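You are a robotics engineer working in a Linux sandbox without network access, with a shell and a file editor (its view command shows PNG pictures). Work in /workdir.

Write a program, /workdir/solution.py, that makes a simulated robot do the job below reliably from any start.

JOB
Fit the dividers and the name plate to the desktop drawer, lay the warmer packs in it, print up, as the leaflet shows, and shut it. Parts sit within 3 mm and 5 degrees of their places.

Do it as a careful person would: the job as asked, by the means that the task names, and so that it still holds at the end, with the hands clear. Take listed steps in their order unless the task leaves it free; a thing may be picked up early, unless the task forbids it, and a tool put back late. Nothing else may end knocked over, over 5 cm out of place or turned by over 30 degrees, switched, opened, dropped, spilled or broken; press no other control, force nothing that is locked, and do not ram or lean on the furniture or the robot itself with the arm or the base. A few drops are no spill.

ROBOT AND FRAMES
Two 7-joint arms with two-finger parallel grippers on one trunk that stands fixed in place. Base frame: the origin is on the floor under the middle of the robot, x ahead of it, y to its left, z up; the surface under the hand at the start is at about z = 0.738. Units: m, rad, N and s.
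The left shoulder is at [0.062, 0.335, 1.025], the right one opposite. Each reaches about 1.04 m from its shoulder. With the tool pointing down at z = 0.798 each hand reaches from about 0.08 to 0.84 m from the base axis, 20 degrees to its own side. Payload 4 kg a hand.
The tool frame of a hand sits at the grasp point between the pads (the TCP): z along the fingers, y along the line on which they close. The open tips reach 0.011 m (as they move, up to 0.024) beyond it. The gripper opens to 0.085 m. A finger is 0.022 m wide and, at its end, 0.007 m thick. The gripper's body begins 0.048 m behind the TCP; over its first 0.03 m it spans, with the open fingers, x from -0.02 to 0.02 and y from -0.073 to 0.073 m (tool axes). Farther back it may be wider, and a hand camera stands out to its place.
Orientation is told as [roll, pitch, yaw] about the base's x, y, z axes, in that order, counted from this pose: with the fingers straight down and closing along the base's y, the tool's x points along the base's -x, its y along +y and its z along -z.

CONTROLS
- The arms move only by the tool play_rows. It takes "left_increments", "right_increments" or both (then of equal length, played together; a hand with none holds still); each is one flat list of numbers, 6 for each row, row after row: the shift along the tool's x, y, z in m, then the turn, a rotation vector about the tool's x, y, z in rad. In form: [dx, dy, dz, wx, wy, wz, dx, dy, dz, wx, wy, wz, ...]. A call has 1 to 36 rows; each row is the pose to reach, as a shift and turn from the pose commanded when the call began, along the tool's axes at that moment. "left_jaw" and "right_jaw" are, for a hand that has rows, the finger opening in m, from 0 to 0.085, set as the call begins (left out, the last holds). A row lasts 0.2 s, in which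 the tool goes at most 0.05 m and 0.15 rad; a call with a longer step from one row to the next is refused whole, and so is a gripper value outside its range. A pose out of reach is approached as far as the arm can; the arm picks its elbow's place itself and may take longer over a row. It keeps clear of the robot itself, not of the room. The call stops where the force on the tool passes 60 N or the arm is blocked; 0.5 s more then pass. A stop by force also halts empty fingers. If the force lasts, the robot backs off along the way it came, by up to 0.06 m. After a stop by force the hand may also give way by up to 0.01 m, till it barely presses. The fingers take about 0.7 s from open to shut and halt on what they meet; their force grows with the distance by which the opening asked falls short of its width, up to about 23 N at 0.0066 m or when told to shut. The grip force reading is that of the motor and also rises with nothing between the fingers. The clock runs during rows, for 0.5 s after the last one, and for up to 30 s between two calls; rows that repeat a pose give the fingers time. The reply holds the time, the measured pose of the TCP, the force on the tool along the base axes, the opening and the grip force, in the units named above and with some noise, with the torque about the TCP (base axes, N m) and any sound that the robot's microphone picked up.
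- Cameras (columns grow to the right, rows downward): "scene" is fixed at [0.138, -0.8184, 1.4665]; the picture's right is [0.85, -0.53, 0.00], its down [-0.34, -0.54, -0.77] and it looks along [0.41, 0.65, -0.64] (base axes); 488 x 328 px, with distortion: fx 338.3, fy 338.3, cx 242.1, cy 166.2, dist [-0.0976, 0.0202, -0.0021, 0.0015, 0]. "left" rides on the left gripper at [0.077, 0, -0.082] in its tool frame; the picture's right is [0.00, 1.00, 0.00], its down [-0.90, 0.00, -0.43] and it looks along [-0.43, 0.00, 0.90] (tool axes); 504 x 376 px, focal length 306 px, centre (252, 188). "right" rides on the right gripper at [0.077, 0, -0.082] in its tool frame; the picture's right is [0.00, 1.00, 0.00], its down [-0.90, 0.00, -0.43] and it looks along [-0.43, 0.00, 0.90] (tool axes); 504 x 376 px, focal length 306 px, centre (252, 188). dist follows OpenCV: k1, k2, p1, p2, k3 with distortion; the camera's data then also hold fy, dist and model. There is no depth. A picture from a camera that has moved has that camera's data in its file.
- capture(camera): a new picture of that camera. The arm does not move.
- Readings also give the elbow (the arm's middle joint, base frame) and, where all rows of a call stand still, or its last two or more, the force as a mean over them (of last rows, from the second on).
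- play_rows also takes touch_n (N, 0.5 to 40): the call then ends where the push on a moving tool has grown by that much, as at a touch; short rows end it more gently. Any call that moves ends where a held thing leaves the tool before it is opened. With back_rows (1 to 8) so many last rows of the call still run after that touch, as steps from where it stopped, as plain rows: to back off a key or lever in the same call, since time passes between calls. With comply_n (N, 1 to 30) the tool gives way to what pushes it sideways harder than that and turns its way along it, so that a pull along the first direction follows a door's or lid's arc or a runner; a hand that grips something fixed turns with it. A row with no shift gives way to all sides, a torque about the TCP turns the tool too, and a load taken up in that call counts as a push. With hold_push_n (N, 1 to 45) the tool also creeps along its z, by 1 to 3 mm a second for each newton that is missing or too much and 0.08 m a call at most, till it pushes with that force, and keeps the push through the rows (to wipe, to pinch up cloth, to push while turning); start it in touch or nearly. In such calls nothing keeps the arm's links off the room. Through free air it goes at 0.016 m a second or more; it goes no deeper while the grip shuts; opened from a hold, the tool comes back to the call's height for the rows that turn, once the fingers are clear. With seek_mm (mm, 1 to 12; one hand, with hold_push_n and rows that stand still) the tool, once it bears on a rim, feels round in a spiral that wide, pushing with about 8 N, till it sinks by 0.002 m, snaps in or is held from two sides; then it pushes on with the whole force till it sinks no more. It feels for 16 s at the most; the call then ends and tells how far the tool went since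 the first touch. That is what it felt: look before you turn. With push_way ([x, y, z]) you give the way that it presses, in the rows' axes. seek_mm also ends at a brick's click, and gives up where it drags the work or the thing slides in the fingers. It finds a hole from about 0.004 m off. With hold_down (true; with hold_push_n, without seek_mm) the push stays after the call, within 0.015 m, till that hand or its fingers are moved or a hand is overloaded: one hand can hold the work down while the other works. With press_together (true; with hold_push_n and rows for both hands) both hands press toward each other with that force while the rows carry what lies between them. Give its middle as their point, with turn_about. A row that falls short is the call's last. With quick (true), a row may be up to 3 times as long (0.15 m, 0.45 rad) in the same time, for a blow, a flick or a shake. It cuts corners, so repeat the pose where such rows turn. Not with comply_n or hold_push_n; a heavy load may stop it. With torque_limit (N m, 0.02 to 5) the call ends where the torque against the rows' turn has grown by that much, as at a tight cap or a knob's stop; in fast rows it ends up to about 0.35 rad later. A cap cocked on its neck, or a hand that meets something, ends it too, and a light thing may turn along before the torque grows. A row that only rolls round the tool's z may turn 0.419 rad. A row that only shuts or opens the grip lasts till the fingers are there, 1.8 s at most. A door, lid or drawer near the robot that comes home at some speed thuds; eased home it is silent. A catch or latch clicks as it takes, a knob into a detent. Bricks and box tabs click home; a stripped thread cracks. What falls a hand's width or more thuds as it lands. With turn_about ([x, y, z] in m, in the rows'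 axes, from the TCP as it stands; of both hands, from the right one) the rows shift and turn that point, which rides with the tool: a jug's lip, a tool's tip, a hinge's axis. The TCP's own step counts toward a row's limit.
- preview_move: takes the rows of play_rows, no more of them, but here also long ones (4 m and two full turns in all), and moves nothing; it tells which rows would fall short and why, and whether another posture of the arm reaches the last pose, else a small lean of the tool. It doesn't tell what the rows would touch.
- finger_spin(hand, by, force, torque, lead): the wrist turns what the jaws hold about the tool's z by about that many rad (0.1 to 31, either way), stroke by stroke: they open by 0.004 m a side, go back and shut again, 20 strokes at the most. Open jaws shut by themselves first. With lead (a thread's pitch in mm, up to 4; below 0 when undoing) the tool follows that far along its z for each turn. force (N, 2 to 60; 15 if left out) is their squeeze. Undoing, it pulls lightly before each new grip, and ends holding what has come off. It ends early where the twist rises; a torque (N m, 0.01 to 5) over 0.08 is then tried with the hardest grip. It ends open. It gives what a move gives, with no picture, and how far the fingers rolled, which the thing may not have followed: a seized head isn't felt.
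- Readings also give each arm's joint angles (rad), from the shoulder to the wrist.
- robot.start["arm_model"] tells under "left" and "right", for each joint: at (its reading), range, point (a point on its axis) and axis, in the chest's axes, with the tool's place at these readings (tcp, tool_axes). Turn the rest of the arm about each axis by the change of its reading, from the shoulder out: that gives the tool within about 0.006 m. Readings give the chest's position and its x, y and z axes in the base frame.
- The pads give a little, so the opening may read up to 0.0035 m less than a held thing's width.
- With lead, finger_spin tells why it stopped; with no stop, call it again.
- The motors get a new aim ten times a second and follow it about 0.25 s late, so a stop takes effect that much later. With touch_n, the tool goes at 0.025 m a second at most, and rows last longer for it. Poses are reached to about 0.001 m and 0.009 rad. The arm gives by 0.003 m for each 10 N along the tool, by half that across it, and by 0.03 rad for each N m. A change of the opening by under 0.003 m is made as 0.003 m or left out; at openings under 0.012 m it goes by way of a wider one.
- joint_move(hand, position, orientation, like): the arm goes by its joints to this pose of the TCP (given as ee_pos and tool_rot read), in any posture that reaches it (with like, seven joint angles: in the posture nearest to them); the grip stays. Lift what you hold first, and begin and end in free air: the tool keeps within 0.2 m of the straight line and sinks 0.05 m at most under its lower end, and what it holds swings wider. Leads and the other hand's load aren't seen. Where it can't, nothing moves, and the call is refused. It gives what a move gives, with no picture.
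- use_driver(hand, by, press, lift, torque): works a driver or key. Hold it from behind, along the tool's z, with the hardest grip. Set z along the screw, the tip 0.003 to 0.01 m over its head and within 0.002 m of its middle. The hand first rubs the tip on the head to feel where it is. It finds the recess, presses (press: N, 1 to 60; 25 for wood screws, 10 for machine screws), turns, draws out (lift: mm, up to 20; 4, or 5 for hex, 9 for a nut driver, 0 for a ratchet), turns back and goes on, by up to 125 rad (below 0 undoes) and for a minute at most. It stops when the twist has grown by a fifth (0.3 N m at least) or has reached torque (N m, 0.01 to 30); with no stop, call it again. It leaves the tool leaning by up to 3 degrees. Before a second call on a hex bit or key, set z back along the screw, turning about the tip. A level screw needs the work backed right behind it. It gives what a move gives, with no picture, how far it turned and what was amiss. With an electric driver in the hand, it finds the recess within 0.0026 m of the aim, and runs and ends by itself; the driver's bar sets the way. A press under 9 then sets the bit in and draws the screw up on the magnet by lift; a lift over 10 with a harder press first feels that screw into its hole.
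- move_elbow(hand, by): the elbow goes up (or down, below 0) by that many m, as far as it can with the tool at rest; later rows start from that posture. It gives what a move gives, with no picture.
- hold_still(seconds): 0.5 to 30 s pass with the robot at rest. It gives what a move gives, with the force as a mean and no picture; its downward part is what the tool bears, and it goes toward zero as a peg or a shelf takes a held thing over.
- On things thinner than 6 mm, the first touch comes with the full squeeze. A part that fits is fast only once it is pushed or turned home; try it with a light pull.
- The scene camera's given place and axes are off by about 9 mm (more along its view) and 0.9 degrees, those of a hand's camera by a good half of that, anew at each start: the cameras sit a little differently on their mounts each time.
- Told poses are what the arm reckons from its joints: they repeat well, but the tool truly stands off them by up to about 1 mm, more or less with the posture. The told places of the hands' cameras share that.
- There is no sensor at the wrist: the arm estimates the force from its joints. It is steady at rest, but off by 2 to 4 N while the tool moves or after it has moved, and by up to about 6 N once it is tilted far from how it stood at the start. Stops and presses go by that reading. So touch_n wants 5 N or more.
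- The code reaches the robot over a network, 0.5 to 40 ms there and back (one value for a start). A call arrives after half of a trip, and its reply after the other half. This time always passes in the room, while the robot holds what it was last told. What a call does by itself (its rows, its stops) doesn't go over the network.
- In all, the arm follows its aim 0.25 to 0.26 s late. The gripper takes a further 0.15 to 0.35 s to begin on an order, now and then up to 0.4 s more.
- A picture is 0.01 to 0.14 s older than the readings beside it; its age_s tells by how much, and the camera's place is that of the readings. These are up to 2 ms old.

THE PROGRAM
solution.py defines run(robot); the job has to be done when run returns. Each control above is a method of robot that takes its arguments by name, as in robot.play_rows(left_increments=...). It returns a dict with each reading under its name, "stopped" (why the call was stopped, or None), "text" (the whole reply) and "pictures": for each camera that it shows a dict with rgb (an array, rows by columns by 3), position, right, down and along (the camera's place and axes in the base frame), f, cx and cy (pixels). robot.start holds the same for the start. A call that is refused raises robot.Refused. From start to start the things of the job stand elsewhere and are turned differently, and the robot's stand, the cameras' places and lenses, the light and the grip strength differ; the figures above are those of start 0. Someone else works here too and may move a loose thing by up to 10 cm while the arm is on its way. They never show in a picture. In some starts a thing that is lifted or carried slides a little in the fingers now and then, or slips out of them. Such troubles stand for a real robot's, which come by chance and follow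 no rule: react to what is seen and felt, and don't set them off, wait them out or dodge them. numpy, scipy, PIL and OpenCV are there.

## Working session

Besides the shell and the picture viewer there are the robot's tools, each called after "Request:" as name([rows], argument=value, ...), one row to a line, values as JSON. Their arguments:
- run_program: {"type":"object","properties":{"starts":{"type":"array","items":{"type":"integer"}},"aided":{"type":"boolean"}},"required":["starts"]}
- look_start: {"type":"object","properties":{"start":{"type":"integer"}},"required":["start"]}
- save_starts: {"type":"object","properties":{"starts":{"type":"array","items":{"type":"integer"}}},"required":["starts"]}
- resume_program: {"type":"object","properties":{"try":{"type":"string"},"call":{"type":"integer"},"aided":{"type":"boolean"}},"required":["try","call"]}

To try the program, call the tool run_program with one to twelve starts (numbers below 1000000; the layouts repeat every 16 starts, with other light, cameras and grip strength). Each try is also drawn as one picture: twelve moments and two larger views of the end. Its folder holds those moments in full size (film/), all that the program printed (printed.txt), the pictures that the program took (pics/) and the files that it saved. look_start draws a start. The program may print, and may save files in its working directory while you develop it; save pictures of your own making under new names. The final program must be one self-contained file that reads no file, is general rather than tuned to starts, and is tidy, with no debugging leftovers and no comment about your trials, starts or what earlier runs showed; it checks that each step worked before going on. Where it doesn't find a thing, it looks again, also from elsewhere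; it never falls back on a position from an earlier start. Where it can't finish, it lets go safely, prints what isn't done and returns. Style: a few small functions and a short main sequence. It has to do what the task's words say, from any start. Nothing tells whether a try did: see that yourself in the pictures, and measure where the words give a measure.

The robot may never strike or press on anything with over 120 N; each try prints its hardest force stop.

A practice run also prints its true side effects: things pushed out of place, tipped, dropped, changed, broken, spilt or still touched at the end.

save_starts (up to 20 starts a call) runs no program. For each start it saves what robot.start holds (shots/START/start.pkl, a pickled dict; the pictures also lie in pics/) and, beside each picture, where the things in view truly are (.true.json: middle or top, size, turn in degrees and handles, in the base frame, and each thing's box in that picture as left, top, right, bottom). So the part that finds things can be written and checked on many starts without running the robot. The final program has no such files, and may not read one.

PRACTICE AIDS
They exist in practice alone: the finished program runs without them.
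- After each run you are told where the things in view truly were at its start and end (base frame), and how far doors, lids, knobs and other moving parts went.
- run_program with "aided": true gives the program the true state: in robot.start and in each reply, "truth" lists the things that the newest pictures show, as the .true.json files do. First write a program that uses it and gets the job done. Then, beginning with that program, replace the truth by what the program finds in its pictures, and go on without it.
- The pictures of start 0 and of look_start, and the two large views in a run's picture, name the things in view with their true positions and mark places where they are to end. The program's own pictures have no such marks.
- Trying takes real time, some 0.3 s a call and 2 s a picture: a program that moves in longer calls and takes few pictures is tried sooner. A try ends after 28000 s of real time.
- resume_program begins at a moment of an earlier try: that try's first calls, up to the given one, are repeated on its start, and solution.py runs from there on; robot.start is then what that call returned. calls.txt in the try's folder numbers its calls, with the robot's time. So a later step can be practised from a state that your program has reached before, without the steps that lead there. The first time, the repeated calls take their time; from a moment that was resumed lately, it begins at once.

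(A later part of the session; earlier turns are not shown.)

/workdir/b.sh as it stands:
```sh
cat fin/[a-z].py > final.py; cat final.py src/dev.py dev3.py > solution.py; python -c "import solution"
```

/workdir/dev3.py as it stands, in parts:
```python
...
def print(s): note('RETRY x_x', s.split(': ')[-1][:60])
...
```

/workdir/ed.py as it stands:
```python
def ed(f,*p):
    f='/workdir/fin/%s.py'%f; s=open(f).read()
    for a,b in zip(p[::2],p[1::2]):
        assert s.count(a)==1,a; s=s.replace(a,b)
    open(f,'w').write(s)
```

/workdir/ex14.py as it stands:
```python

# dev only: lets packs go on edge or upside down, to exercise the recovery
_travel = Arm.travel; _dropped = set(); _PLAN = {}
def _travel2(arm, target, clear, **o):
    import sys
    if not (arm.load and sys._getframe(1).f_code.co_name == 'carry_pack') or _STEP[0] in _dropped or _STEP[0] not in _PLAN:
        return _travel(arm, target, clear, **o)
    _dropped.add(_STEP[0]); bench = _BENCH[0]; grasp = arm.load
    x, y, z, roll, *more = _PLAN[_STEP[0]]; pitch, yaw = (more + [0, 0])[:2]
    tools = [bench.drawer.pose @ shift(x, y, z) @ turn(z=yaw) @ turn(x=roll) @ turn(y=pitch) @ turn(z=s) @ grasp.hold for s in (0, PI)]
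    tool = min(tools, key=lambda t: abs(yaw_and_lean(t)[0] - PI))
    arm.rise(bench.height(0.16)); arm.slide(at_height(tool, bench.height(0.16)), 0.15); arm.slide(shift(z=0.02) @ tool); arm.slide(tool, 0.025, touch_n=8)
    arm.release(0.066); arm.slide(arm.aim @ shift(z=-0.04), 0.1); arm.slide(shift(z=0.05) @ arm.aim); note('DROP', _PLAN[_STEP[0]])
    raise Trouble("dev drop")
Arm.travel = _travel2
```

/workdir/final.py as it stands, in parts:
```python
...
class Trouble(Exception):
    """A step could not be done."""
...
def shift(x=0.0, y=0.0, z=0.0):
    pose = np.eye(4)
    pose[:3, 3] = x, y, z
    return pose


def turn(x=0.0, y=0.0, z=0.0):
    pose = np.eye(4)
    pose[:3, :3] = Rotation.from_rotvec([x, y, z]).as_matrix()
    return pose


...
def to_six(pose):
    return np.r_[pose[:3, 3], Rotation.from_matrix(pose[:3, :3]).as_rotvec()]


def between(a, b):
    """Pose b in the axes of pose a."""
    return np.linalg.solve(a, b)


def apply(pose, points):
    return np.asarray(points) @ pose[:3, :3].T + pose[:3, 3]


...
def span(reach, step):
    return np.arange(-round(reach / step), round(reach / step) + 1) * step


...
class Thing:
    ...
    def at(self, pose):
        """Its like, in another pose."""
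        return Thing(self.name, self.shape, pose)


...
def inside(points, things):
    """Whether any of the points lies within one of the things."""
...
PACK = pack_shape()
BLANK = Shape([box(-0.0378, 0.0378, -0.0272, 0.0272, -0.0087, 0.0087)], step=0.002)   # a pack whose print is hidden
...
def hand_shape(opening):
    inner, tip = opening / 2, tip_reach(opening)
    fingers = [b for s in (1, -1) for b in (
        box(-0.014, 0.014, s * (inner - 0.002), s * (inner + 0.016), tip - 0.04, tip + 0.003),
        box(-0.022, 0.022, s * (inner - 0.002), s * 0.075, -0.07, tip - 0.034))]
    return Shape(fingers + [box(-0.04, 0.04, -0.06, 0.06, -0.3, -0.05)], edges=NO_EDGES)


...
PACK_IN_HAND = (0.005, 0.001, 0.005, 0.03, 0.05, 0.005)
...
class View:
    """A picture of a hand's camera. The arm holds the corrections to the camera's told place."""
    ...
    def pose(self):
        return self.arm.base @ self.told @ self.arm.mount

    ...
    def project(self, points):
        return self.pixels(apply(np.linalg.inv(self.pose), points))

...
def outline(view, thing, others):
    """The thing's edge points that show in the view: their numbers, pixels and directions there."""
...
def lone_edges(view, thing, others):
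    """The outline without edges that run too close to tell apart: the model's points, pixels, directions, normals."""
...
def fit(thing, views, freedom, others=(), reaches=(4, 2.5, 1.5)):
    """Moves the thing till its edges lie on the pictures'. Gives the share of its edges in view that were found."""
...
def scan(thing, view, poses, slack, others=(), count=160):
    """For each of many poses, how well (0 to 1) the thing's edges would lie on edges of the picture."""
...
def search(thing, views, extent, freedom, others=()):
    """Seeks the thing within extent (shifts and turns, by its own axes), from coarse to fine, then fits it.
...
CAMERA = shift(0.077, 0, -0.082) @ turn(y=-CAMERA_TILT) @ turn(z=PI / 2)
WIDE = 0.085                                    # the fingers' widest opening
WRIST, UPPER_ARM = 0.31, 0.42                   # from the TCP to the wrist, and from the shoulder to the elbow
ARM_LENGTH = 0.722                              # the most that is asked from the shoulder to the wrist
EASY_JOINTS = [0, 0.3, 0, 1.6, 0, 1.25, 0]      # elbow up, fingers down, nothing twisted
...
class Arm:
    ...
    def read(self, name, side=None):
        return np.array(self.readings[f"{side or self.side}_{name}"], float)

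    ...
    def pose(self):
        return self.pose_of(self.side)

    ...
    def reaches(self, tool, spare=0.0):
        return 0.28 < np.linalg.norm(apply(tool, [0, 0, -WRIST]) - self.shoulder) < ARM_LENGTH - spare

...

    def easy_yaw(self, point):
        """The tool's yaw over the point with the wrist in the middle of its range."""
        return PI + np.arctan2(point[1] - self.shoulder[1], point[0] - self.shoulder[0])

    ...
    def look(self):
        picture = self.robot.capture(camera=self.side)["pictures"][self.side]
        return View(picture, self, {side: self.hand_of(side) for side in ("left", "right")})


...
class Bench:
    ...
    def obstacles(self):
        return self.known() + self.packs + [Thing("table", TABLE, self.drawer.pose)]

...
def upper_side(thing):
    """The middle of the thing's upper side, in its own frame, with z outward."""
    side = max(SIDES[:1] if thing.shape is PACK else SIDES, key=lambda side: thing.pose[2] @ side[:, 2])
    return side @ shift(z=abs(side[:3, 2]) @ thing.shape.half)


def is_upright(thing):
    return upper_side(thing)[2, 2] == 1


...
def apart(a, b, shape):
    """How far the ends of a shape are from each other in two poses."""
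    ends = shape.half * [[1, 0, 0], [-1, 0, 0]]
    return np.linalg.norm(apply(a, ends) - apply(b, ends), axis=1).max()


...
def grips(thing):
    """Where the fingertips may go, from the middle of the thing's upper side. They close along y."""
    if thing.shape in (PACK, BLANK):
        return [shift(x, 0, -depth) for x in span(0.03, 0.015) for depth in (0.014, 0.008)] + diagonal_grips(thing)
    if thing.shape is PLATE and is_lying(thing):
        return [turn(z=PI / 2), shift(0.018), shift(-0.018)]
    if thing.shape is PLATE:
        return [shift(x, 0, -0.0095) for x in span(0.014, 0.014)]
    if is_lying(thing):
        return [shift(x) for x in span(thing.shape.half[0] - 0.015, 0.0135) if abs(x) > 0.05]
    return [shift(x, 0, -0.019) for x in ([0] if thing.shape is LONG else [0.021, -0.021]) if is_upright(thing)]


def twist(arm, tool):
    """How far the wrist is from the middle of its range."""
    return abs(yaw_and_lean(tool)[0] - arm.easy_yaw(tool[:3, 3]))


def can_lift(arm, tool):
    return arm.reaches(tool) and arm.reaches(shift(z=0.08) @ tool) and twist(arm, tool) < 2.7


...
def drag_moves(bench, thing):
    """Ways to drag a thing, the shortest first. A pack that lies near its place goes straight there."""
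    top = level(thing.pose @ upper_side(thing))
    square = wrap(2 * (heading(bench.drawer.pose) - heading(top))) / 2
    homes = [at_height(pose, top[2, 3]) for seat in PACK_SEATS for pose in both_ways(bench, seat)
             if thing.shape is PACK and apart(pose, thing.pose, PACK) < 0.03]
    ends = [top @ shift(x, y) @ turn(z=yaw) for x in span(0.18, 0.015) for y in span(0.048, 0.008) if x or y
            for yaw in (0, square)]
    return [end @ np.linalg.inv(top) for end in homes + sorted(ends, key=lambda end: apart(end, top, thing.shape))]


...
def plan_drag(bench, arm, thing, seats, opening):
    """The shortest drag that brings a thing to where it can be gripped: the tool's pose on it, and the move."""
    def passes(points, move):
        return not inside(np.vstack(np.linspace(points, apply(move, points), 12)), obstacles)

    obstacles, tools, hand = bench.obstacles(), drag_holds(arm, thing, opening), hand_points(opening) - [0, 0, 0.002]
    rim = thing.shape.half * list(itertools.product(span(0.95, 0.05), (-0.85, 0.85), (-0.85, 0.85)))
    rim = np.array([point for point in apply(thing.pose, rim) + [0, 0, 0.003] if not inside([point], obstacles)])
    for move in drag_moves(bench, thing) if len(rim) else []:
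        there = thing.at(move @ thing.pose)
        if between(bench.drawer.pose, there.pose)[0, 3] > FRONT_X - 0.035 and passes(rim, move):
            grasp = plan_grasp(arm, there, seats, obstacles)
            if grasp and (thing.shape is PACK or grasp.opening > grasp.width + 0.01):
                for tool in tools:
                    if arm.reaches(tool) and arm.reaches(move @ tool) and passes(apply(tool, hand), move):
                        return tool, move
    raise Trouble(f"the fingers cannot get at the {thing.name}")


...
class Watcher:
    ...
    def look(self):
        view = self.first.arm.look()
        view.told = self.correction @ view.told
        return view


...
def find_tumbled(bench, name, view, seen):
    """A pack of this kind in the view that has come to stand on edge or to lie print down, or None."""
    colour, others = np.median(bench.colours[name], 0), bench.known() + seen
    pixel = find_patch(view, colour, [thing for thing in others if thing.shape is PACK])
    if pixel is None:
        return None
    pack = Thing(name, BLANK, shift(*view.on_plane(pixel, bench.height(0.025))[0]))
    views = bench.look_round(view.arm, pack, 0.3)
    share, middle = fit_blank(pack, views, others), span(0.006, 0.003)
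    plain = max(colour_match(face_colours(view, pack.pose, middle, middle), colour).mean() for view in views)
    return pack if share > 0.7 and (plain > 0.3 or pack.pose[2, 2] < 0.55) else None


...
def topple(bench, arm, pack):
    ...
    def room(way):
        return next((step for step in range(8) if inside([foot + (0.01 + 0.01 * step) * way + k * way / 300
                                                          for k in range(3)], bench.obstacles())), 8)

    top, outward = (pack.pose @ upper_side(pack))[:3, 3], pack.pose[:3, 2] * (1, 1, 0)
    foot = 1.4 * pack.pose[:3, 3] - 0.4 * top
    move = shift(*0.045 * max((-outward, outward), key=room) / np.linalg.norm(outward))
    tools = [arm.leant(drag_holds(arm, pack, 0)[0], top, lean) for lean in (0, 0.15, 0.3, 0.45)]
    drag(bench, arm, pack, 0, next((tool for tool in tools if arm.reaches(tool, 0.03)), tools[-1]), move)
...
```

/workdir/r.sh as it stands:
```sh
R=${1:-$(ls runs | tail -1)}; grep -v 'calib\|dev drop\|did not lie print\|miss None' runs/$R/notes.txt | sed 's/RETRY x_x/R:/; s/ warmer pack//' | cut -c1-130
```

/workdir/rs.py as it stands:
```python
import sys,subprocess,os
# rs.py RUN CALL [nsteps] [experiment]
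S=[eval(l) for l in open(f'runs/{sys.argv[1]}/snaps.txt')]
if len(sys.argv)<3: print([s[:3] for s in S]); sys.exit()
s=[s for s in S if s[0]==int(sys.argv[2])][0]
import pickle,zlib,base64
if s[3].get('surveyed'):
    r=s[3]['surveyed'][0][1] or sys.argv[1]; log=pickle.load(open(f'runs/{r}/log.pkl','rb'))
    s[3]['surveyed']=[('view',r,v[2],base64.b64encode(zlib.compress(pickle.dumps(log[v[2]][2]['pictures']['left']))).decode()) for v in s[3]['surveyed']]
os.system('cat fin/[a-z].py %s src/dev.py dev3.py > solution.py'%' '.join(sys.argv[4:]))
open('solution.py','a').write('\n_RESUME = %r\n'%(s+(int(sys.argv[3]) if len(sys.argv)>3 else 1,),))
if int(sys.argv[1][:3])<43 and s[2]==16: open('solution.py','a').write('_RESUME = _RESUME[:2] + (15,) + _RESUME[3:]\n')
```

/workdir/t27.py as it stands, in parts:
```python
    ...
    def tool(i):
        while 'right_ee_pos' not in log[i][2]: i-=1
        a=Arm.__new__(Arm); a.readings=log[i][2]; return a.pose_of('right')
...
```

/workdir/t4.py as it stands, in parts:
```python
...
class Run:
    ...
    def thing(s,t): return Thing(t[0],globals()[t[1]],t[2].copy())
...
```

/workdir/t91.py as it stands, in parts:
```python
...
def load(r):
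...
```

```bash
cd /workdir && python - <<'E'
from ed import ed
ed('c', '''WRIST, UPPER_ARM = 0.31, 0.42                   # from the TCP to the wrist, and from the shoulder to the elbow
''', '''WRIST, FOREARM, UPPER_ARM = 0.31, 0.315, 0.42   # from the TCP to the wrist, on to the elbow, and on to the shoulder
''',
'''    def easy_yaw(self, point):''', '''    def wrist_bend(self, tool):
        """How far the wrist has to bend, with the elbow in the best place."""
        way = apply(tool, [0, 0, -WRIST]) - self.shoulder
        length = np.linalg.norm(way)
        at_wrist = np.arccos(np.clip((length ** 2 + FOREARM ** 2 - UPPER_ARM ** 2) / (2 * length * FOREARM), -1, 1))
        return np.arccos(tool[:3, 2] @ way / length) - at_wrist

    def easy_yaw(self, point):''')
ed('e', '''    return arm.reaches(tool) and arm.reaches(shift(z=0.08) @ tool) and twist(arm, tool) < 2.7
''', '''    poses = tool, shift(z=0.08) @ tool, tool @ shift(z=-0.06)
    return all(map(arm.reaches, poses)) and max(map(arm.wrist_bend, poses[1:])) < 1.75 and twist(arm, tool) < 2.7
''')
ed('g', 'share > 0.7 and (plain', 'share > 0.6 and (plain',
'''        return next((step for step in range(8) if inside([foot + (0.01 + 0.01 * step) * way + k * way / 300
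                                                          for k in range(3)], bench.obstacles())), 8)

    top, outward = (pack.pose @ upper_side(pack))[:3, 3], pack.pose[:3, 2] * (1, 1, 0)
    foot = 1.4 * pack.pose[:3, 3] - 0.4 * top
    move = shift(*0.045 * max((-outward, outward), key=room) / np.linalg.norm(outward))
''', '''        ray = foot + np.arange(0.01, 0.09, 0.003)[:, None] * way
        return sum(not inside(ray[:end + 1], bench.obstacles()) for end in range(len(ray)))

    top, face = (pack.pose @ upper_side(pack))[:3, 3], pack.pose[:3, 2] * (1, 1, 0)
    foot, outward = 1.4 * pack.pose[:3, 3] - 0.4 * top, face / np.linalg.norm(face)
    move = shift(*0.045 * max((-outward, outward), key=room))
''')
E
cat > cfg.py <<'E'
_PLAN={7:(0.0,-0.225,0.1,1.2),8:(0.045,-0.045,0.11,1.35),9:(0.16,-0.3,0.04,0,-1.95,1.57),10:(-0.045,-0.135,0.11,1.45),11:(0.0,-0.21,0.11,-1.3),12:(0.05,-0.3,0.07,1.6),13:(-0.045,-0.04,0.11,1.5),14:(0.0,-0.215,0.045,0,-1.95,1.57)}
E
sh b.sh; python rs.py 040_start67 180 8 ex14.py cfg.py; python -c "import solution"
```

```text
(no output)
```

Request:
resume_program(try="040_start67", call=180)

```text
start 67: the program ran to its end; ended at 816 s after 254 calls; force stops 0; side effects: none; picture: runs/067_start67/film.png
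truly, at the start (base frame, m): long divider middle [0.566, 0.344, 0.766], turned -5.0 degrees; short divider middle [0.49, 0.387, 0.766], turned -5.0 degrees; short divider middle [0.493, 0.421, 0.766], turned -5.0 degrees; short divider middle [0.497, 0.456, 0.766], turned -5.0 degrees; name plate middle [0.645, 0.427, 0.768], turned -95.0 degrees; foot warmer pack middle [0.447, -0.261, 0.76], turned -82.0 degrees; foot warmer pack middle [0.546, -0.341, 0.76], turned -83.0 degrees; foot warmer pack middle [0.638, -0.333, 0.76], turned 98.0 degrees; foot warmer pack middle [0.722, -0.238, 0.76], turned -81.0 degrees; hand warmer pack middle [0.443, -0.336, 0.76], turned -83.0 degrees; hand warmer pack middle [0.539, -0.253, 0.76], turned 93.0 degrees; hand warmer pack middle [0.63, -0.246, 0.76], turned -88.0 degrees; hand warmer pack middle [0.73, -0.326, 0.76], turned -87.0 degrees; warmer tray middle [0.588, -0.293, 0.749], turned -85.0 degrees; desktop drawer middle [0.498, 0.042, 0.772], slid to 0.1802 (shut 0.0, open 0.2); desktop drawer unit middle [0.719, 0.056, 0.78], turned -86.0 degrees
truly, at the end (base frame, m): long divider middle [0.514, 0.044, 0.777], turned -86.0 degrees; short divider middle [0.508, 0.133, 0.777], turned 4.0 degrees; short divider middle [0.514, 0.044, 0.777], turned 4.0 degrees; short divider middle [0.519, -0.046, 0.777], turned 4.0 degrees; name plate middle [0.645, 0.427, 0.768], turned -95.0 degrees; foot warmer pack middle [0.445, -0.264, 0.76], turned -84.0 degrees; foot warmer pack middle [0.546, -0.344, 0.76], turned -87.0 degrees; foot warmer pack middle [0.564, -0.004, 0.771], turned -88.0 degrees; foot warmer pack middle [0.554, 0.182, 0.771], turned 94.0 degrees; hand warmer pack middle [0.443, -0.336, 0.76],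 turned -83.0 degrees; hand warmer pack middle [0.542, -0.28, 0.76], turned 86.0 degrees; hand warmer pack middle [0.63, -0.246, 0.76], turned -88.0 degrees; hand warmer pack middle [0.73, -0.326, 0.76], turned -87.0 degrees; divider tray middle [0.572, 0.404, 0.753], turned -95.0 degrees; warmer tray middle [0.588, -0.294, 0.749], turned -85.0 degrees
truly, parts that move: desktop drawer slides from 0 (shut) to 200 (open) mm: 180.2 at the start, 180.2 to 200 on the way, 199.9 at the end
```

```bash
cd /workdir && sh r.sh
```

```text
11 took 0.056 (0.0561) 0.07 lean 3
19 DROP (0.0, -0.225, 0.1, 1.2)
31 blank foot 0.8082 (-7.69 -233 -0.578) tilt 16 []
36 drag foot (7.57 -257 -0.578)
52 blank foot 0.9303 (6.82 -254 3.4) tilt 0 []
60 took 0.0544 (0.0561) 0.0684 lean 26
67 turned lean 86 camera 0.9975 (-0.543 1.81 -1.56 0.885 0.206 1.26 1.72)
82 blank foot 0.9052 (-87.7 -304 0.35) tilt 0 []
88 studied (157 -137 65.5) tilt 0
95 took 0.056 (0.0561) 0.07 lean 3
108 miss 0.000479
118 took 0.056 (0.0561) 0.07 lean 0
126 DROP (0.045, -0.045, 0.11, 1.35)
138 blank foot 0.8625 (47.1 -50.9 10.8) tilt 0 []
138 R: the fingers cannot get at the foot.
151 blank foot 0.8526 (47.6 -51 10.2) tilt 0 []
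151 R: the fingers cannot get at the foot.
162 blank foot 0.8625 (47.2 -51.1 10.2) tilt 0 []
162 R: the fingers cannot get at the foot.
173 blank foot 0.8227 (47.3 -50.9 10.4) tilt 0 []
173 R: the fingers cannot get at the foot.
184 blank foot 0.8187 (47.7 -50.9 10.3) tilt 0 []
184 R: the fingers cannot get at the foot.
197 blank foot 0.8187 (47.6 -50.9 10.8) tilt 0 []
197 R: the fingers cannot get at the foot.
208 blank foot 0.8865 (47.5 -50.8 10.8) tilt 0 []
208 R: the fingers cannot get at the foot.
220 blank foot 0.8506 (47.3 -50.9 10.4) tilt 0 []
220 R: the fingers cannot get at the foot.
231 blank foot 0.8386 (47.7 -50.6 10.4) tilt 0 []
231 R: the fingers cannot get at the foot.
243 blank foot 0.8167 (47.2 -51.1 10.5) tilt 0 []
243 R: the fingers cannot get at the foot.
254 blank foot 0.8805 (47.5 -50.7 10.6) tilt 0 []
254 R: the fingers cannot get at the foot.
255 R: lay a foot, lay a foot warmer pack, lay a foot w
```

```bash
cd /workdir && python - <<'E'
from ed import ed
ed('e', '''def is_upright(thing):''', '''def is_pack(thing):
    return thing.shape in (PACK, BLANK)


def is_upright(thing):''',
'if thing.shape in (PACK, BLANK):\n        return [shift', 'if is_pack(thing):\n        return [shift',
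'if thing.shape is PACK and apart(', 'if is_pack(thing) and apart(',
'(thing.shape is PACK or grasp.opening', '(is_pack(thing) or grasp.opening')
E
sh b.sh; python rs.py 067_start67; cat dev3.py | head -150
```

```text
_FITS = []
_look = Arm.look
def _look2(self):
    v = _look(self); v.call = len(_REC.log) - 1
    return v
Arm.look = _look2
def _sh(t):
    n = [k for k, v in globals().items() if v is t.shape and k.isupper()]
    return (t.name, n[0] if n else None, None if t.pose is None else t.pose.copy())
_depth = [0]
def _wrapfit(name):
    f = globals()[name]
    def g(thing, views, *a, **k):
        before = _sh(thing); _depth[0] += 1; t0 = _tm.process_time()
        try: share = f(thing, views, *a, **k)
        finally: _depth[0] -= 1
        if not _depth[0]:
            n = 2 if name == 'search' else 1
            _FITS.append(dict(at=len(_REC.log), kind=name, before=before, after=thing.pose.copy(), share=share, args=a[:n],
                              others=[_sh(t) for t in (a[n] if len(a) > n else k.get('others', ()))], secs=_tm.process_time() - t0,
                              views=[(v.call, v.arm.base @ v.told, v.arm.mount.copy()) for v in views], by=_sys._getframe(1).f_code.co_name))
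        return share
    globals()[name] = g
_wrapfit('fit'); _wrapfit('search')
_run3 = run
def run(robot):
    try: _run3(robot)
    finally: _pk.dump(_FITS, open('fits.pkl', 'wb'))

_SEATS = DIVIDER_SEATS + PACK_SEATS + [PLATE_SEAT]
def _enc(x):
    if isinstance(x, Thing):
        return ('seat', _SEATS.index(x)) if x in _SEATS else ('thing', x.name, _sh(x)[1], _enc(x.pose))
    if isinstance(x, View): return ('view', getattr(x, 'run', None), x.call)
    if isinstance(x, Grasp): return ('grasp', _enc(list(x)))
    if isinstance(x, np.ndarray): return ('np', x.tolist())
    if isinstance(x, list): return [_enc(v) for v in x]
    if isinstance(x, (Arm, Bench)): return {k: _enc(v) for k, v in vars(x).items() if k not in ('robot', 'readings')}
    return x.item() if isinstance(x, np.generic) else x
def _dec(x, old=None):
    if isinstance(x, list): return [_dec(v) for v in x]
    if isinstance(x, dict):
        for k, v in x.items(): setattr(old, k, _dec(v, getattr(old, k, None)))
        return old
    if isinstance(x, tuple) and x[0] == 'grasp': return Grasp(*_dec(x[1]))
    if isinstance(x, tuple) and x[0] == 'view':
        import base64, zlib
        v = View(_pk.loads(zlib.decompress(base64.b64decode(x[3]))), _BENCH[0].left, {}); v.run, v.call = x[1:3]; return v
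    if isinstance(x, tuple): return _SEATS[x[1]] if x[0] == 'seat' else np.array(x[1]) if x[0] == 'np' else Thing(x[1], globals()[x[2]], _dec(x[3]))
    return x
_BENCH = []; _STEP = [0]; _RESUME = None; _nest = [0]
def _snap(bench, kind):
    rd = {k: v for k, v in bench.left.readings.items() if k not in ('pictures', 'truth', 'text')}
    open('snaps.txt', 'a').write(repr((len(_REC.log) - 1, kind, _STEP[0], _enc(bench), {k: np.asarray(v).tolist() for k, v in rd.items()})) + '\n')
_persist, _let_go = persist, let_go
def let_go(bench):
    _snap(bench, 'let_go'); _let_go(bench)
def persist(bench, task, step, *d):
    _STEP[0] += 1
    if _RESUME and not _RESUME[2] <= _STEP[0] < _RESUME[2] + _RESUME[5] or _STEP[0] in globals().get('_SKIP', ()): return True
    if _RESUME and _STEP[0] == _RESUME[2]:
        _BENCH[:] = [bench]; _dec(_RESUME[3], bench)
        for a in (bench.left, bench.right): a.load = a.load and a.load._replace(thing=bench.loose)
        for a in (bench.left, bench.right): note('calibrated', a.side, 1, a.mount, bench.drawer.pose)
        if _RESUME[1] == 'let_go': let_go(bench)
    _BENCH[:] = [bench]
    def w(bench, *d):
        _snap(bench, 'step'); return step(bench, *d)
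    return _persist(bench, task, w, *d)
def _after(name, what):
    f = globals()[name]
    def g(*a):
        r = f(*a); note(*what(r, *a)); return r
    globals()[name] = g
_after('calibrate_on_drawer', lambda r, b, arm, v: ('calibrated', arm.side, 1, arm.mount, b.drawer.pose))
_after('study_pack', lambda r, b, arm, p: ('studied', between(b.drawer.pose, p.pose)[:3, 3] * 1e3, 'tilt %.0f' % np.degrees(np.arccos(min(1, p.pose[2, 2])))))
_after('study_part', lambda r, b, p: ('FALLEN', p.name, between(b.drawer.pose, p.pose)))
_after('drag_clear', lambda r, b, arm, p, s: ('drag', p.name[:4], between(b.drawer.pose, p.pose)[:3, 3] * 1e3))
_after('take', lambda r, b, arm, *a: ('took', r.width, arm.read('opening'), r.opening, 'lean %.0f' % np.degrees(np.arccos(min(1, -r.pick[2, 2])))))
_after('miss_in_cell', lambda r, *a: ('miss', r))
def print(s): note('RETRY x_x', s.split(': ')[-1][:60])
_run4 = run
def run(robot):
    if _RESUME:
        for k, v in _RESUME[4].items(): robot.start.setdefault(k, v)
    _run4(robot)
_after('fit_blank', lambda r, p, *a: ('blank', p.name[:4], r, between(_BENCH[0].drawer.pose, p.pose)[:3, 3] * 1e3, 'tilt %.0f' % np.degrees(np.arccos(min(1, p.pose[2, 2]))), [(np.round((t['centre'] - p.pose[:3, 3]) * 1e3).tolist(), t['tilt']) for t in _REC.log[-1][2].get('truth') or [] if 'pack' in t['name'] and np.linalg.norm(t['centre'] - p.pose[:3, 3]) < 0.04]))
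_after('topple', lambda r, *a: ('toppled',))
_after('turn_over', lambda r, b, arm, p: ('turned', 'lean %.0f' % np.degrees(np.arccos(-arm.aim[2, 2])), 'camera', arm.aim[2, 0], arm.read('joint angles')))Traceback (most recent call last):
  File "/workdir/rs.py", line 3, in <module>
    S=[eval(l) for l in open(f'runs/{sys.argv[1]}/snaps.txt')]
       ~~~~^^^
  File "<string>", line 1, in <module>
NameError: name 'array' is not defined. Did you forget to import 'array'?
```

```bash
cd /workdir && python - <<'E'
s=open('rs.py').read()
s=s.replace("S=[eval(l) for","array=lambda x,dtype=None:x; float32=None\nS=[eval(l) for")
s=s.replace("import pickle,zlib,base64\n","import pickle,zlib,base64\nif 'colours' in s[3]: s[3]['colours']=('dict',s[3]['colours'])\n")
open('rs.py','w').write(s)
s=open('dev3.py').read()
s=s.replace("    if isinstance(x, tuple) and x[0] == 'grasp'","    if isinstance(x, tuple) and x[0] == 'dict': return x[1]\n    if isinstance(x, tuple) and x[0] == 'grasp'")
open('dev3.py','w').write(s)
E
python rs.py 067_start67
```

```text
[(0, 'step', 7), (18, 'let_go', 7), (20, 'step', 7), (35, 'let_go', 7), (41, 'step', 7), (66, 'let_go', 7), (71, 'step', 7), (107, 'step', 8), (125, 'let_go', 8), (127, 'step', 8), (137, 'let_go', 8), (139, 'step', 8), (150, 'let_go', 8), (151, 'step', 8), (161, 'let_go', 8), (162, 'step', 8), (172, 'let_go', 8), (173, 'step', 8), (183, 'let_go', 8), (184, 'step', 8), (196, 'let_go', 8), (197, 'step', 8), (207, 'let_go', 8), (209, 'step', 8), (219, 'let_go', 8), (220, 'step', 8), (230, 'let_go', 8), (231, 'step', 8), (242, 'let_go', 8), (243, 'step', 8), (253, 'let_go', 8)]
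```

```bash
cd /workdir && cat > cfg.py <<'E'
_PLAN={9:(0.16,-0.3,0.04,0,-1.95,1.57),10:(-0.045,-0.135,0.11,1.45),11:(0.0,-0.21,0.11,-1.3),12:(0.05,-0.3,0.07,1.6),13:(-0.045,-0.04,0.11,1.5),14:(0.0,-0.215,0.045,0,-1.95,1.57)}
E
python rs.py 067_start67 127 7 ex14.py cfg.py; python -c "import solution"; sed -n '305,310p' runs/067_start67/calls.txt | cut -c1-100
```

```text
305 550.0 s play_rows
306 550.9 s play_rows
307 554.2 s play_rows
308 557.5 s play_rows
309 557.5 s capture
310 560.3 s play_rows
```

Request:
resume_program(try="067_start67", call=307)

```text
start 67: the program ran to its end; ended at 2044 s after 826 calls; force stops 1, the hardest at 68 N; side effects: none; picture: runs/068_start67/film.png
truly, at the start (base frame, m): long divider middle [0.566, 0.344, 0.766], turned -5.0 degrees; short divider middle [0.49, 0.387, 0.766], turned -5.0 degrees; short divider middle [0.493, 0.421, 0.766], turned -5.0 degrees; short divider middle [0.497, 0.456, 0.766], turned -5.0 degrees; name plate middle [0.645, 0.427, 0.768], turned -95.0 degrees; foot warmer pack middle [0.447, -0.261, 0.76], turned -82.0 degrees; foot warmer pack middle [0.546, -0.341, 0.76], turned -83.0 degrees; foot warmer pack middle [0.638, -0.333, 0.76], turned 98.0 degrees; foot warmer pack middle [0.722, -0.238, 0.76], turned -81.0 degrees; hand warmer pack middle [0.443, -0.336, 0.76], turned -83.0 degrees; hand warmer pack middle [0.539, -0.253, 0.76], turned 93.0 degrees; hand warmer pack middle [0.63, -0.246, 0.76], turned -88.0 degrees; hand warmer pack middle [0.73, -0.326, 0.76], turned -87.0 degrees; warmer tray middle [0.588, -0.293, 0.749], turned -85.0 degrees; desktop drawer middle [0.498, 0.042, 0.772], slid to 0.1802 (shut 0.0, open 0.2); desktop drawer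 unit middle [0.719, 0.056, 0.78], turned -86.0 degrees
truly, at the end (base frame, m): long divider middle [0.514, 0.044, 0.777], turned -86.0 degrees; short divider middle [0.509, 0.134, 0.777], turned 4.0 degrees; short divider middle [0.514, 0.043, 0.777], turned 4.0 degrees; short divider middle [0.519, -0.046, 0.778], turned 4.0 degrees; name plate middle [0.645, 0.427, 0.768], turned -95.0 degrees; foot warmer pack middle [0.571, -0.088, 0.771], turned 93.0 degrees; foot warmer pack middle [0.566, 0.003, 0.771], turned 93.0 degrees; foot warmer pack middle [0.56, 0.092, 0.771], turned 93.0 degrees; foot warmer pack middle [0.554, 0.182, 0.771], turned 94.0 degrees; hand warmer pack middle [0.469, -0.004, 0.771], turned -86.0 degrees; hand warmer pack middle [0.653, -0.206, 0.762], turned 89.0 degrees; hand warmer pack middle [0.464, 0.087, 0.771], turned -86.0 degrees; hand warmer pack middle [0.457, 0.175, 0.771], turned -85.0 degrees; divider tray middle [0.572, 0.404, 0.753], turned -95.0 degrees; warmer tray middle [0.587, -0.308, 0.749], turned -88.0 degrees
truly, parts that move: desktop drawer slides from 0 (shut) to 200 (open) mm: 180.2 at the start, 180.2 to 200 on the way, 199.8 at the end
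```

```bash
cd /workdir && sh r.sh
```

```text
11 blank foot 0.8147 (47.6 -51.3 10.2) tilt 0 []
16 drag foot (48.5 -45 10.2)
31 blank foot 0.8725 (48.2 -44.4 10) tilt 0 []
39 took 0.0544 (0.0561) 0.0574 lean 34
46 turned lean 77 camera -0.9757 (-0.536 1.72 -1.46 0.944 0.223 1.18 -1.46)
63 blank foot 0.9259 (-88 -304 -0.761) tilt 0 []
69 studied (153 -129 66.1) tilt 0
76 took 0.056 (0.0561) 0.07 lean 0
89 miss 0.0006185
99 took 0.056 (0.0561) 0.059 lean 6
107 DROP (0.16, -0.3, 0.04, 0, -1.95, 1.57)
120 blank foot 0.9125 (165 -348 0.0551) tilt 0 []
128 took 0.0544 (0.0561) 0.0684 lean 34
135 turned lean 77 camera 0.9757 (-0.513 1.52 -1.07 0.935 -0.236 1.23 1.89)
151 blank foot 0.9091 (-84.4 -305 -0.926) tilt 0 []
158 studied (151 -151 65.7) tilt 0
165 took 0.056 (0.0561) 0.07 lean 0
178 miss 0.0009466
188 took 0.056 (0.0561) 0.059 lean 0
196 DROP (-0.045, -0.135, 0.11, 1.45)
208 blank foot 0.8447 (-49.2 -32.9 9.48) tilt 0 []
213 drag foot (-48.5 -45 9.48)
228 blank foot 0.7888 (-49 -44.8 10.3) tilt 0 []
236 took 0.0544 (0.0561) 0.0574 lean 26
243 turned lean 86 camera 0.9975 (-0.534 1.85 -1.68 0.88 0.33 1.29 1.66)
258 studied (156 -145 65.7) tilt 1
265 took 0.056 (0.0561) 0.07 lean 0
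278 miss 0.000899
288 took 0.056 (0.0561) 0.07 lean 3
296 DROP (0.0, -0.21, 0.11, -1.3)
308 studied (10.3 -245 1.1) tilt 18
316 took 0.05742 (0.0561) 0.06542 lean 9
329 miss 0.0008112
339 took 0.056 (0.0561) 0.07 lean 0
347 DROP (0.05, -0.3, 0.07, 1.6)
362 studied (-29.6 -299 -0.528) tilt 0
370 took 0.056 (0.0561) 0.059 lean 17
375 R: the hand is not to be seen in the fingers.
397 studied (-30 -299 -0.564) tilt 0
405 took 0.056 (0.0561) 0.059 lean 17
410 R: the hand is not to be seen in the fingers.
431 studied (-29.8 -299 -0.261) tilt 0
439 took 0.056 (0.0561) 0.059 lean 17
444 R: the hand is not to be seen in the fingers.
464 studied (-29.3 -298 -0.295) tilt 0
472 took 0.056 (0.0561) 0.059 lean 6
486 miss 0.001038
496 took 0.056 (0.0561) 0.07 lean 0
504 DROP (-0.045, -0.04, 0.11, 1.5)
519 blank hand 0.9603 (-89.6 -378 -0.46) tilt 0 []
527 studied (-89.8 -378 -0.369) tilt 0
535 took 0.056 (0.0561) 0.07 lean 0
549 miss 0.0004127
555 R: the fingers cannot get at the hand.
576 studied (-45.9 59.5 30.3) tilt 0
583 took 0.056 (0.0561) 0.07 lean 0
591 DROP (0.0, -0.215, 0.045, 0, -1.95, 1.57)
602 blank hand 0.6468 (122 -226 10.5) tilt 90 []
607 toppled
624 studied (120 -239 0.389) tilt 16
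632 took 0.05742 (0.054) 0.06542 lean 14
633 R: it slipped out of the fingers.
648 studied (122 -236 -0.0783) tilt 16
653 drag hand (122 -252 -0.0783)
659 R: a hand does not lie in its place.
671 studied (121 -246 0.325) tilt 18
676 drag hand (121 -254 0.325)
682 R: a hand does not lie in its place.
694 studied (120 -251 0.98) tilt 18
702 R: the hand is not in the fingers.
718 studied (121 -251 0.192) tilt 17
723 drag hand (121 -259 0.192)
729 R: a hand does not lie in its place.
741 studied (120 -258 0.758) tilt 18
749 R: the hand is not in the fingers.
766 studied (121 -258 0.666) tilt 18
771 drag hand (121 -266 0.666)
777 R: a hand does not lie in its place.
790 studied (121 -259 0.535) tilt 19
798 R: the hand is not in the fingers.
814 studied (122 -258 0.57) tilt 18
822 R: the hand is not in the fingers.
827 R: lay a hand, fit the name plate, check the packs,
```

```bash
cd /workdir && python - <<'E'
import pickle
log=pickle.load(open('runs/068_start67/log.pkl','rb'))
for i,e in enumerate(log):
    if e[2].get('stopped') and 'touch' not in str(e[2]['stopped']): print(i,e[0],e[2]['stopped'])
E
python lg.py 068_start67 626 636; python lg.py 068_start67 696 703; python lg.py 068_start67 p 374,409,627,629,699,819
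```

```text
13 play_rows stopped in row 16 (right hand): the force on the tool changed by as much as was asked; the commanded pose now lies on the row's line, as far along as the tool got
102 play_rows stopped in row 9 (right hand): the force on the tool passed its limit at 68 N (the readings are from after the stop); the commanded pose is now the measured one
210 play_rows stopped in row 16 (right hand): the force on the tool changed by as much as was asked; the commanded pose now lies on the row's line, as far along as the tool got
586 play_rows stopped in row 5 (right hand): the arm was blocked (forearm on something outside); the commanded pose is now the measured one
587 play_rows stopped in row 5 (right hand): the arm was blocked; the commanded pose is now the measured one
589 play_rows stopped in row 3 (right hand): the arm was blocked; the commanded pose is now the measured one
604 play_rows stopped in row 16 (right hand): the force on the tool changed by as much as was asked; the commanded pose now lies on the row's line, as far along as the tool got
632 play_rows stopped in row 3 (right hand): the held thing left the tool; the commanded pose is now the measured one
650 play_rows stopped in row 17 (right hand): the force on the tool changed by as much as was asked; the commanded pose now lies on the row's line, as far along as the tool got
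673 play_rows stopped in row 17 (right hand): the force on the tool changed by as much as was asked; the commanded pose now lies on the row's line, as far along as the tool got
720 play_rows stopped in row 17 (right hand): the force on the tool changed by as much as was asked; the commanded pose now lies on the row's line, as far along as the tool got
768 play_rows stopped in row 17 (right hand): the force on the tool changed by as much as was asked; the commanded pose now lies on the row's line, as far along as the tool got
626 lay_pack>carry_pack>g []
632 lay_pack>carry_pack>slide STOP stopped in row 3 (ri 
633 let_go>release>grip 
634 let_go>slide 
696 lay_pack>carry_pack>g []
702 let_go>release>grip 
```

View /workdir/my/d1.png

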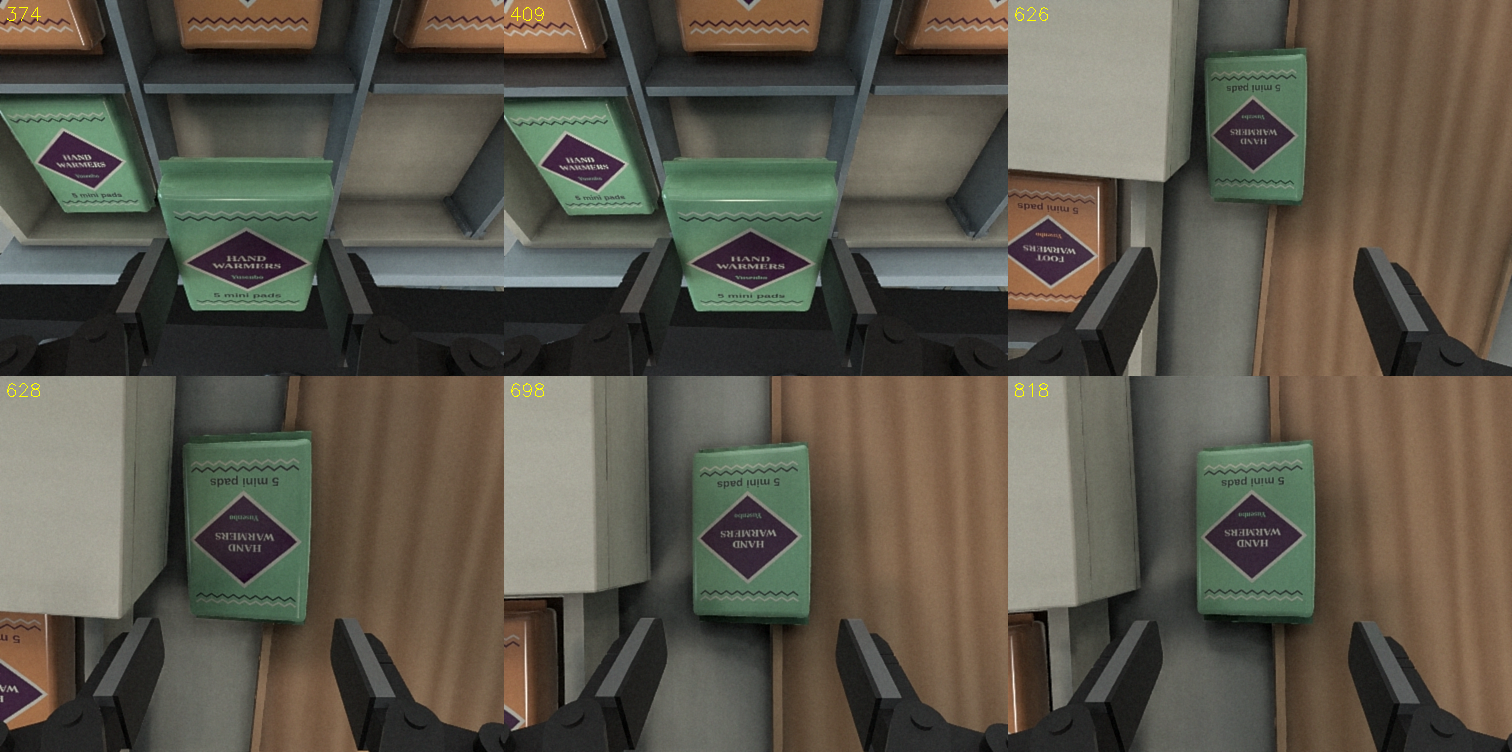

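```bash
cd /workdir && python - <<'E'
import pickle,numpy as np
log=pickle.load(open('runs/068_start67/log.pkl','rb'))
for i in [*range(312,317),*range(628,634),*range(698,703),*range(745,750),*range(794,799),*range(818,823)]:
    r=log[i][2]; print(i,log[i][0],r.get('right_ee_pos'),r.get('right_tool_rot'),r.get('right_opening'),r.get('right_ft_force'),str(r.get('stopped'))[:30])
E
```

```text
312 capture None None None None None
313 play_rows [0.5056, -0.1971, 0.8039] [0.138, 0.08, -3.018] 0.0651 [1.1, 2.6, 0.1] None
314 play_rows [0.5084, -0.2002, 0.7823] [0.138, 0.08, -3.018] 0.0651 [1.8, 1.1, 0.8] None
315 play_rows [0.5084, -0.2002, 0.7824] [0.138, 0.08, -3.018] 0.0561 [2.0, 1.2, 0.7] None
316 play_rows [0.5083, -0.1999, 0.8077] [0.138, 0.08, -3.018] 0.0561 [2.3, 1.7, -0.7] None
628 capture None None None None None
629 play_rows [0.6101, -0.1897, 0.8042] [0.1, 0.222, -2.944] 0.0651 [1.6, 0.1, 1.5] None
630 play_rows [0.6149, -0.1902, 0.7833] [0.1, 0.222, -2.942] 0.0651 [0.7, 2.2, 3.0] None
631 play_rows [0.6149, -0.1898, 0.784] [0.1, 0.224, -2.942] 0.054 [1.7, 0.5, 5.1] None
632 play_rows [0.6144, -0.1905, 0.7955] [0.098, 0.218, -2.942] 0.0508 [3.3, 1.2, -0.3] stopped in row 3 (right hand):
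633 play_rows [0.6146, -0.1905, 0.7954] [0.098, 0.218, -2.942] 0.054 [3.2, 0.4, 0.5] None
698 capture None None None None None
699 play_rows [0.6016, -0.1961, 0.8022] [0.148, 0.454, -3.035] 0.0659 [2.1, 0.1, 0.4] None
700 play_rows [0.6109, -0.1989, 0.7827] [0.148, 0.454, -3.035] 0.0664 [1.8, -0.5, 0.9] None
701 play_rows [0.6112, -0.1976, 0.7846] [0.145, 0.455, -3.027] 0.0525 [2.9, 1.8, 4.4] None
702 play_rows [0.6107, -0.1986, 0.7828] [0.147, 0.447, -3.034] 0.0561 [1.3, -0.3, 2.6] None
745 capture None None None None None
746 play_rows [0.6037, -0.2009, 0.8031] [0.15, 0.407, -3.084] 0.072 [2.8, -0.2, 2.7] None
747 play_rows [0.6118, -0.2042, 0.7834] [0.15, 0.407, -3.084] 0.072 [0.9, 0.3, 0.3] None
748 play_rows [0.6124, -0.2039, 0.7853] [0.149, 0.41, -3.086] 0.0525 [1.6, 0.7, 1.9] None
749 play_rows [0.6125, -0.2038, 0.7834] [0.149, 0.41, -3.086] 0.0561 [2.5, 0.7, 0.3] None
794 capture None None None None None
795 play_rows [0.6047, -0.2017, 0.8037] [0.164, 0.394, -3.049] 0.072 [1.9, 0.7, 0.9] None
796 play_rows [0.6133, -0.205, 0.7833] [0.166, 0.394, -3.049] 0.072 [1.1, -0.2, 2.1] None
797 play_rows [0.6137, -0.2046, 0.7846] [0.162, 0.396, -3.06] 0.0531 [2.0, -0.5, 4.0] None
798 play_rows [0.6139, -0.2046, 0.7839] [0.162, 0.396, -3.06] 0.0561 [1.1, 0.3, 1.2] None
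818 capture None None None None None
819 play_rows [0.6038, -0.2012, 0.8031] [0.157, 0.456, -3.063] 0.072 [2.3, 0.3, 1.9] None
820 play_rows [0.6134, -0.2041, 0.7829] [0.157, 0.454, -3.063] 0.072 [0.4, -1.1, -0.1] None
821 play_rows [0.6137, -0.2039, 0.7844] [0.155, 0.457, -3.063] 0.0525 [3.0, 0.8, 3.7] None
822 play_rows [0.613, -0.204, 0.7832] [0.155, 0.457, -3.063] 0.0552 [2.1, 0.4, 0.5] None
```

```bash
cd /workdir && cat rp.py | head -60; python - <<'E'
import pickle,numpy as np
exec(open('final.py').read())
F=pickle.load(open('runs/068_start67/fits.pkl','rb'))
for f in F:
    if f['by']=='carry_pack': print(f['at'],round(f['share'],2),(to_six(between(f['before'][2],f['after']))*1e3).round(1))
E
```

```text
# replays a logged run through the present solution.py, to get its notes and snapshots
import sys,os,pickle,shutil
sys.path.insert(0,'/workdir'); import solution
r='/workdir/runs/'+sys.argv[1]; log=pickle.load(open(r+'/log.pkl','rb')); shutil.rmtree('/tmp/rp',True); os.makedirs('/tmp/rp'); os.chdir('/tmp/rp')
class R:
    start=log[0][2]; Refused=KeyError; i=0
    def __getattr__(s,n):
        def f(**k):
            s.i+=1; assert log[s.i][0]==n,(s.i,n); return log[s.i][2]
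        return f
solution.run(R())
for f in('notes.txt','snaps.txt','fits.pkl'): shutil.copy(f,r)
80 1.0 [  0.2  -0.2  -0.5   1.3 -20.3  -0.3]
169 1.0 [  0.3   0.3  -0.1  -2.1 -10.1  -0.1]
269 1.0 [  0.6  -0.1  -0.4  -1.7 -22.8  -0.2]
321 1.0 [-0.5  0.4 -0.4 -5.2  6.1  1.8]
375 0.0 [-1.670e+01 -4.000e-01  8.300e+00 -8.000e-01 -4.569e+02  1.300e+00]
410 0.0 [-1.560e+01 -3.000e-01  9.100e+00  4.400e+00 -4.425e+02 -1.900e+00]
444 0.0 [-1.410e+01 -0.000e+00  5.400e+00  9.000e+00 -4.258e+02 -4.000e-01]
477 1.0 [-0.7  0.  -0.3  2.  21.5  0.1]
540 1.0 [-0.  -0.1 -0.1 -1.6 20.2 -0.2]
```

```bash
cd /workdir && cat > t100.py <<'E'
import pickle,numpy as np,sys
exec(open('final.py').read())
from PIL import Image
R=sys.argv[1]
F=pickle.load(open(f'runs/{R}/fits.pkl','rb')); log=pickle.load(open(f'runs/{R}/log.pkl','rb'))
class A: base=np.eye(4)
ims=[]
for f in F:
    if f['by']=='carry_pack':
        c,told,mount=f['views'][0]; a=A(); a.mount=mount
        pic=log[c][2]['pictures']['right']
        v=View(pic,a,{}); v.told=told
        tool=told@np.linalg.inv(CAMERA)
        v.hands={'right':Thing('hand',hand_shape(0.056),tool)}
        p=Thing('p',PACK,f['before'][2])
        n1=len(outline(v,p,[])[0]); n2=len(lone_edges(v,p,[])[0])
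        s0=scan(p,v,p.pose[None],0)[0]
        q=p.at(p.pose); sh=fit(q,[v],PACK_IN_HAND,(),(7,4,2,1.5))
        print(f['at'],n1,n2,round(s0,2),round(scan(p,v,f['after'][None],0)[0],2),sh,(to_six(between(p.pose,q.pose))*1e3).round(1))
        if f['share']<0.5:
            im=cv2.resize(np.array(pic['rgb']),None,fx=2,fy=2)
            for P,col in((p.pose,(255,255,0)),(f['after'],(255,0,0))):
                for u in v.project(apply(P,PACK.points)): cv2.circle(im,tuple(np.int32(2*u+0.5).tolist()),1,col,-1)
            ims.append(im[300:700,250:750])
if ims: Image.fromarray(np.hstack(ims)).save('my/d2.png')
E
python t100.py 068_start67
```

```text
80 68 68 0.95 0.96 1.0 [  0.1  -0.2  -0.4   1.7 -18.4  -0.3]
169 68 68 0.96 0.96 1.0 [  0.4   0.3  -0.2  -2.  -11.2  -0. ]
269 68 68 0.96 0.96 1.0 [  0.3  -0.1  -0.2  -1.7 -17.1  -0.2]
321 68 68 0.92 0.93 1.0 [-0.4  0.4 -0.3 -2.8  1.8  1.5]
375 68 68 0.9 0.98 1.0 [-0.4 -0.1  0.2  1.1 13.6 -0.4]
410 68 68 0.9 0.98 1.0 [-0.4 -0.1  0.2  4.6 14.2 -0.7]
444 68 68 0.91 0.82 1.0 [-0.   0.  -0.2  5.6  6.3  0.2]
477 68 68 0.96 0.96 1.0 [-0.2  0.  -0.   1.7 13.4  0.2]
540 68 68 0.95 0.96 1.0 [ 0.2 -0.1  0.1 -1.1 15.5 -0.3]
```

View /workdir/my/d2.png

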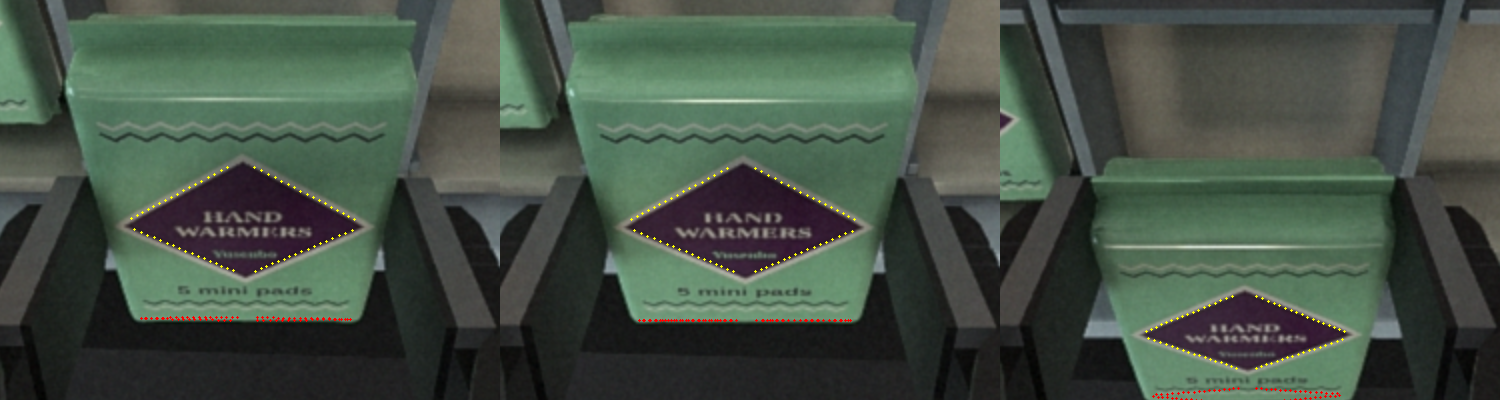

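```bash
cd /workdir && python - <<'E'
from ed import ed
ed('g', '''def carry_pack(bench, arm, pack, seat):''', '''def measure_hold(arm, pack):
    """The tool's pose in the frame of the pack that it holds, which may have slid in the fingers."""
    meant, view = arm.pose @ np.linalg.inv(arm.load.hold), arm.look()
    for pitch in (0.4, 0.1):
        pack.pose = meant
        if search(pack, [view], (0.015, 0.002, 0.012, 0.2, pitch, 0), PACK_IN_HAND) > 0.7:
            roll = to_six(between(meant, pack.pose))[3]     # the pads keep it square
            return between(pack.pose @ turn(x=-roll), arm.pose)
    raise Trouble(f"the {pack.name} is not to be seen in the fingers")


def carry_pack(bench, arm, pack, seat):''',
'''    pack.pose = meant = arm.pose @ np.linalg.inv(grasp.hold)
    if search(pack, [arm.look()], (0.015, 0.002, 0.012, 0.2, 0.4, 0), PACK_IN_HAND) < 0.7:
        raise Trouble(f"the {pack.name} is not to be seen in the fingers")
    roll = to_six(between(meant, pack.pose))[3]         # the pads keep it square
    tool = grasp.seat @ between(pack.pose @ turn(x=-roll), arm.pose)
''', '''    tool = grasp.seat @ measure_hold(arm, pack)
''')
ed('e', '''    return [shift(x, 0, -PACK.half[2]) @ turn(x=-np.sign(slope) * roll) @ shift(z=-past_middle)
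            for roll, past_middle in ((0.18, 0.001), (0.35, 0.005), (0.6, 0.012)) for x in span(0.03, 0.015)
            if abs(slope) > roll]
''', '''    return [shift(x, 0, -PACK.half[2]) @ turn(x=-np.sign(slope) * roll) @ shift(z=-past_middle)
            for roll, past_middle in ((0.18, 0.006), (0.18, 0.002), (0.35, 0.009), (0.35, 0.005), (0.6, 0.012))
            for x in span(0.03, 0.015) if abs(slope) > roll]
''')
E
sh b.sh; python rs.py 068_start67 | tr ')' '\n' | tail -24 | tr '\n' ' '
```

```text
, (554, 'let_go', 14 , (556, 'step', 14 , (590, 'let_go', 14 , (591, 'step', 14 , (606, 'let_go', 14 , (611, 'step', 14 , (632, 'let_go', 14 , (637, 'step', 14 , (658, 'let_go', 14 , (660, 'step', 14 , (681, 'let_go', 14 , (683, 'step', 14 , (701, 'let_go', 14 , (707, 'step', 14 , (728, 'let_go', 14 , (730, 'step', 14 , (748, 'let_go', 14 , (755, 'step', 14 , (776, 'let_go', 14 , (779, 'step', 14 , (797, 'let_go', 14 , (802, 'step', 14 , (821, 'let_go', 14 ] 
```

```bash
cd /workdir && tail -1 runs/068_start67/calls.txt; python rs.py 068_start67 611 5; python -c "import solution"
```

```text
1133 2044.3 s play_rows
```

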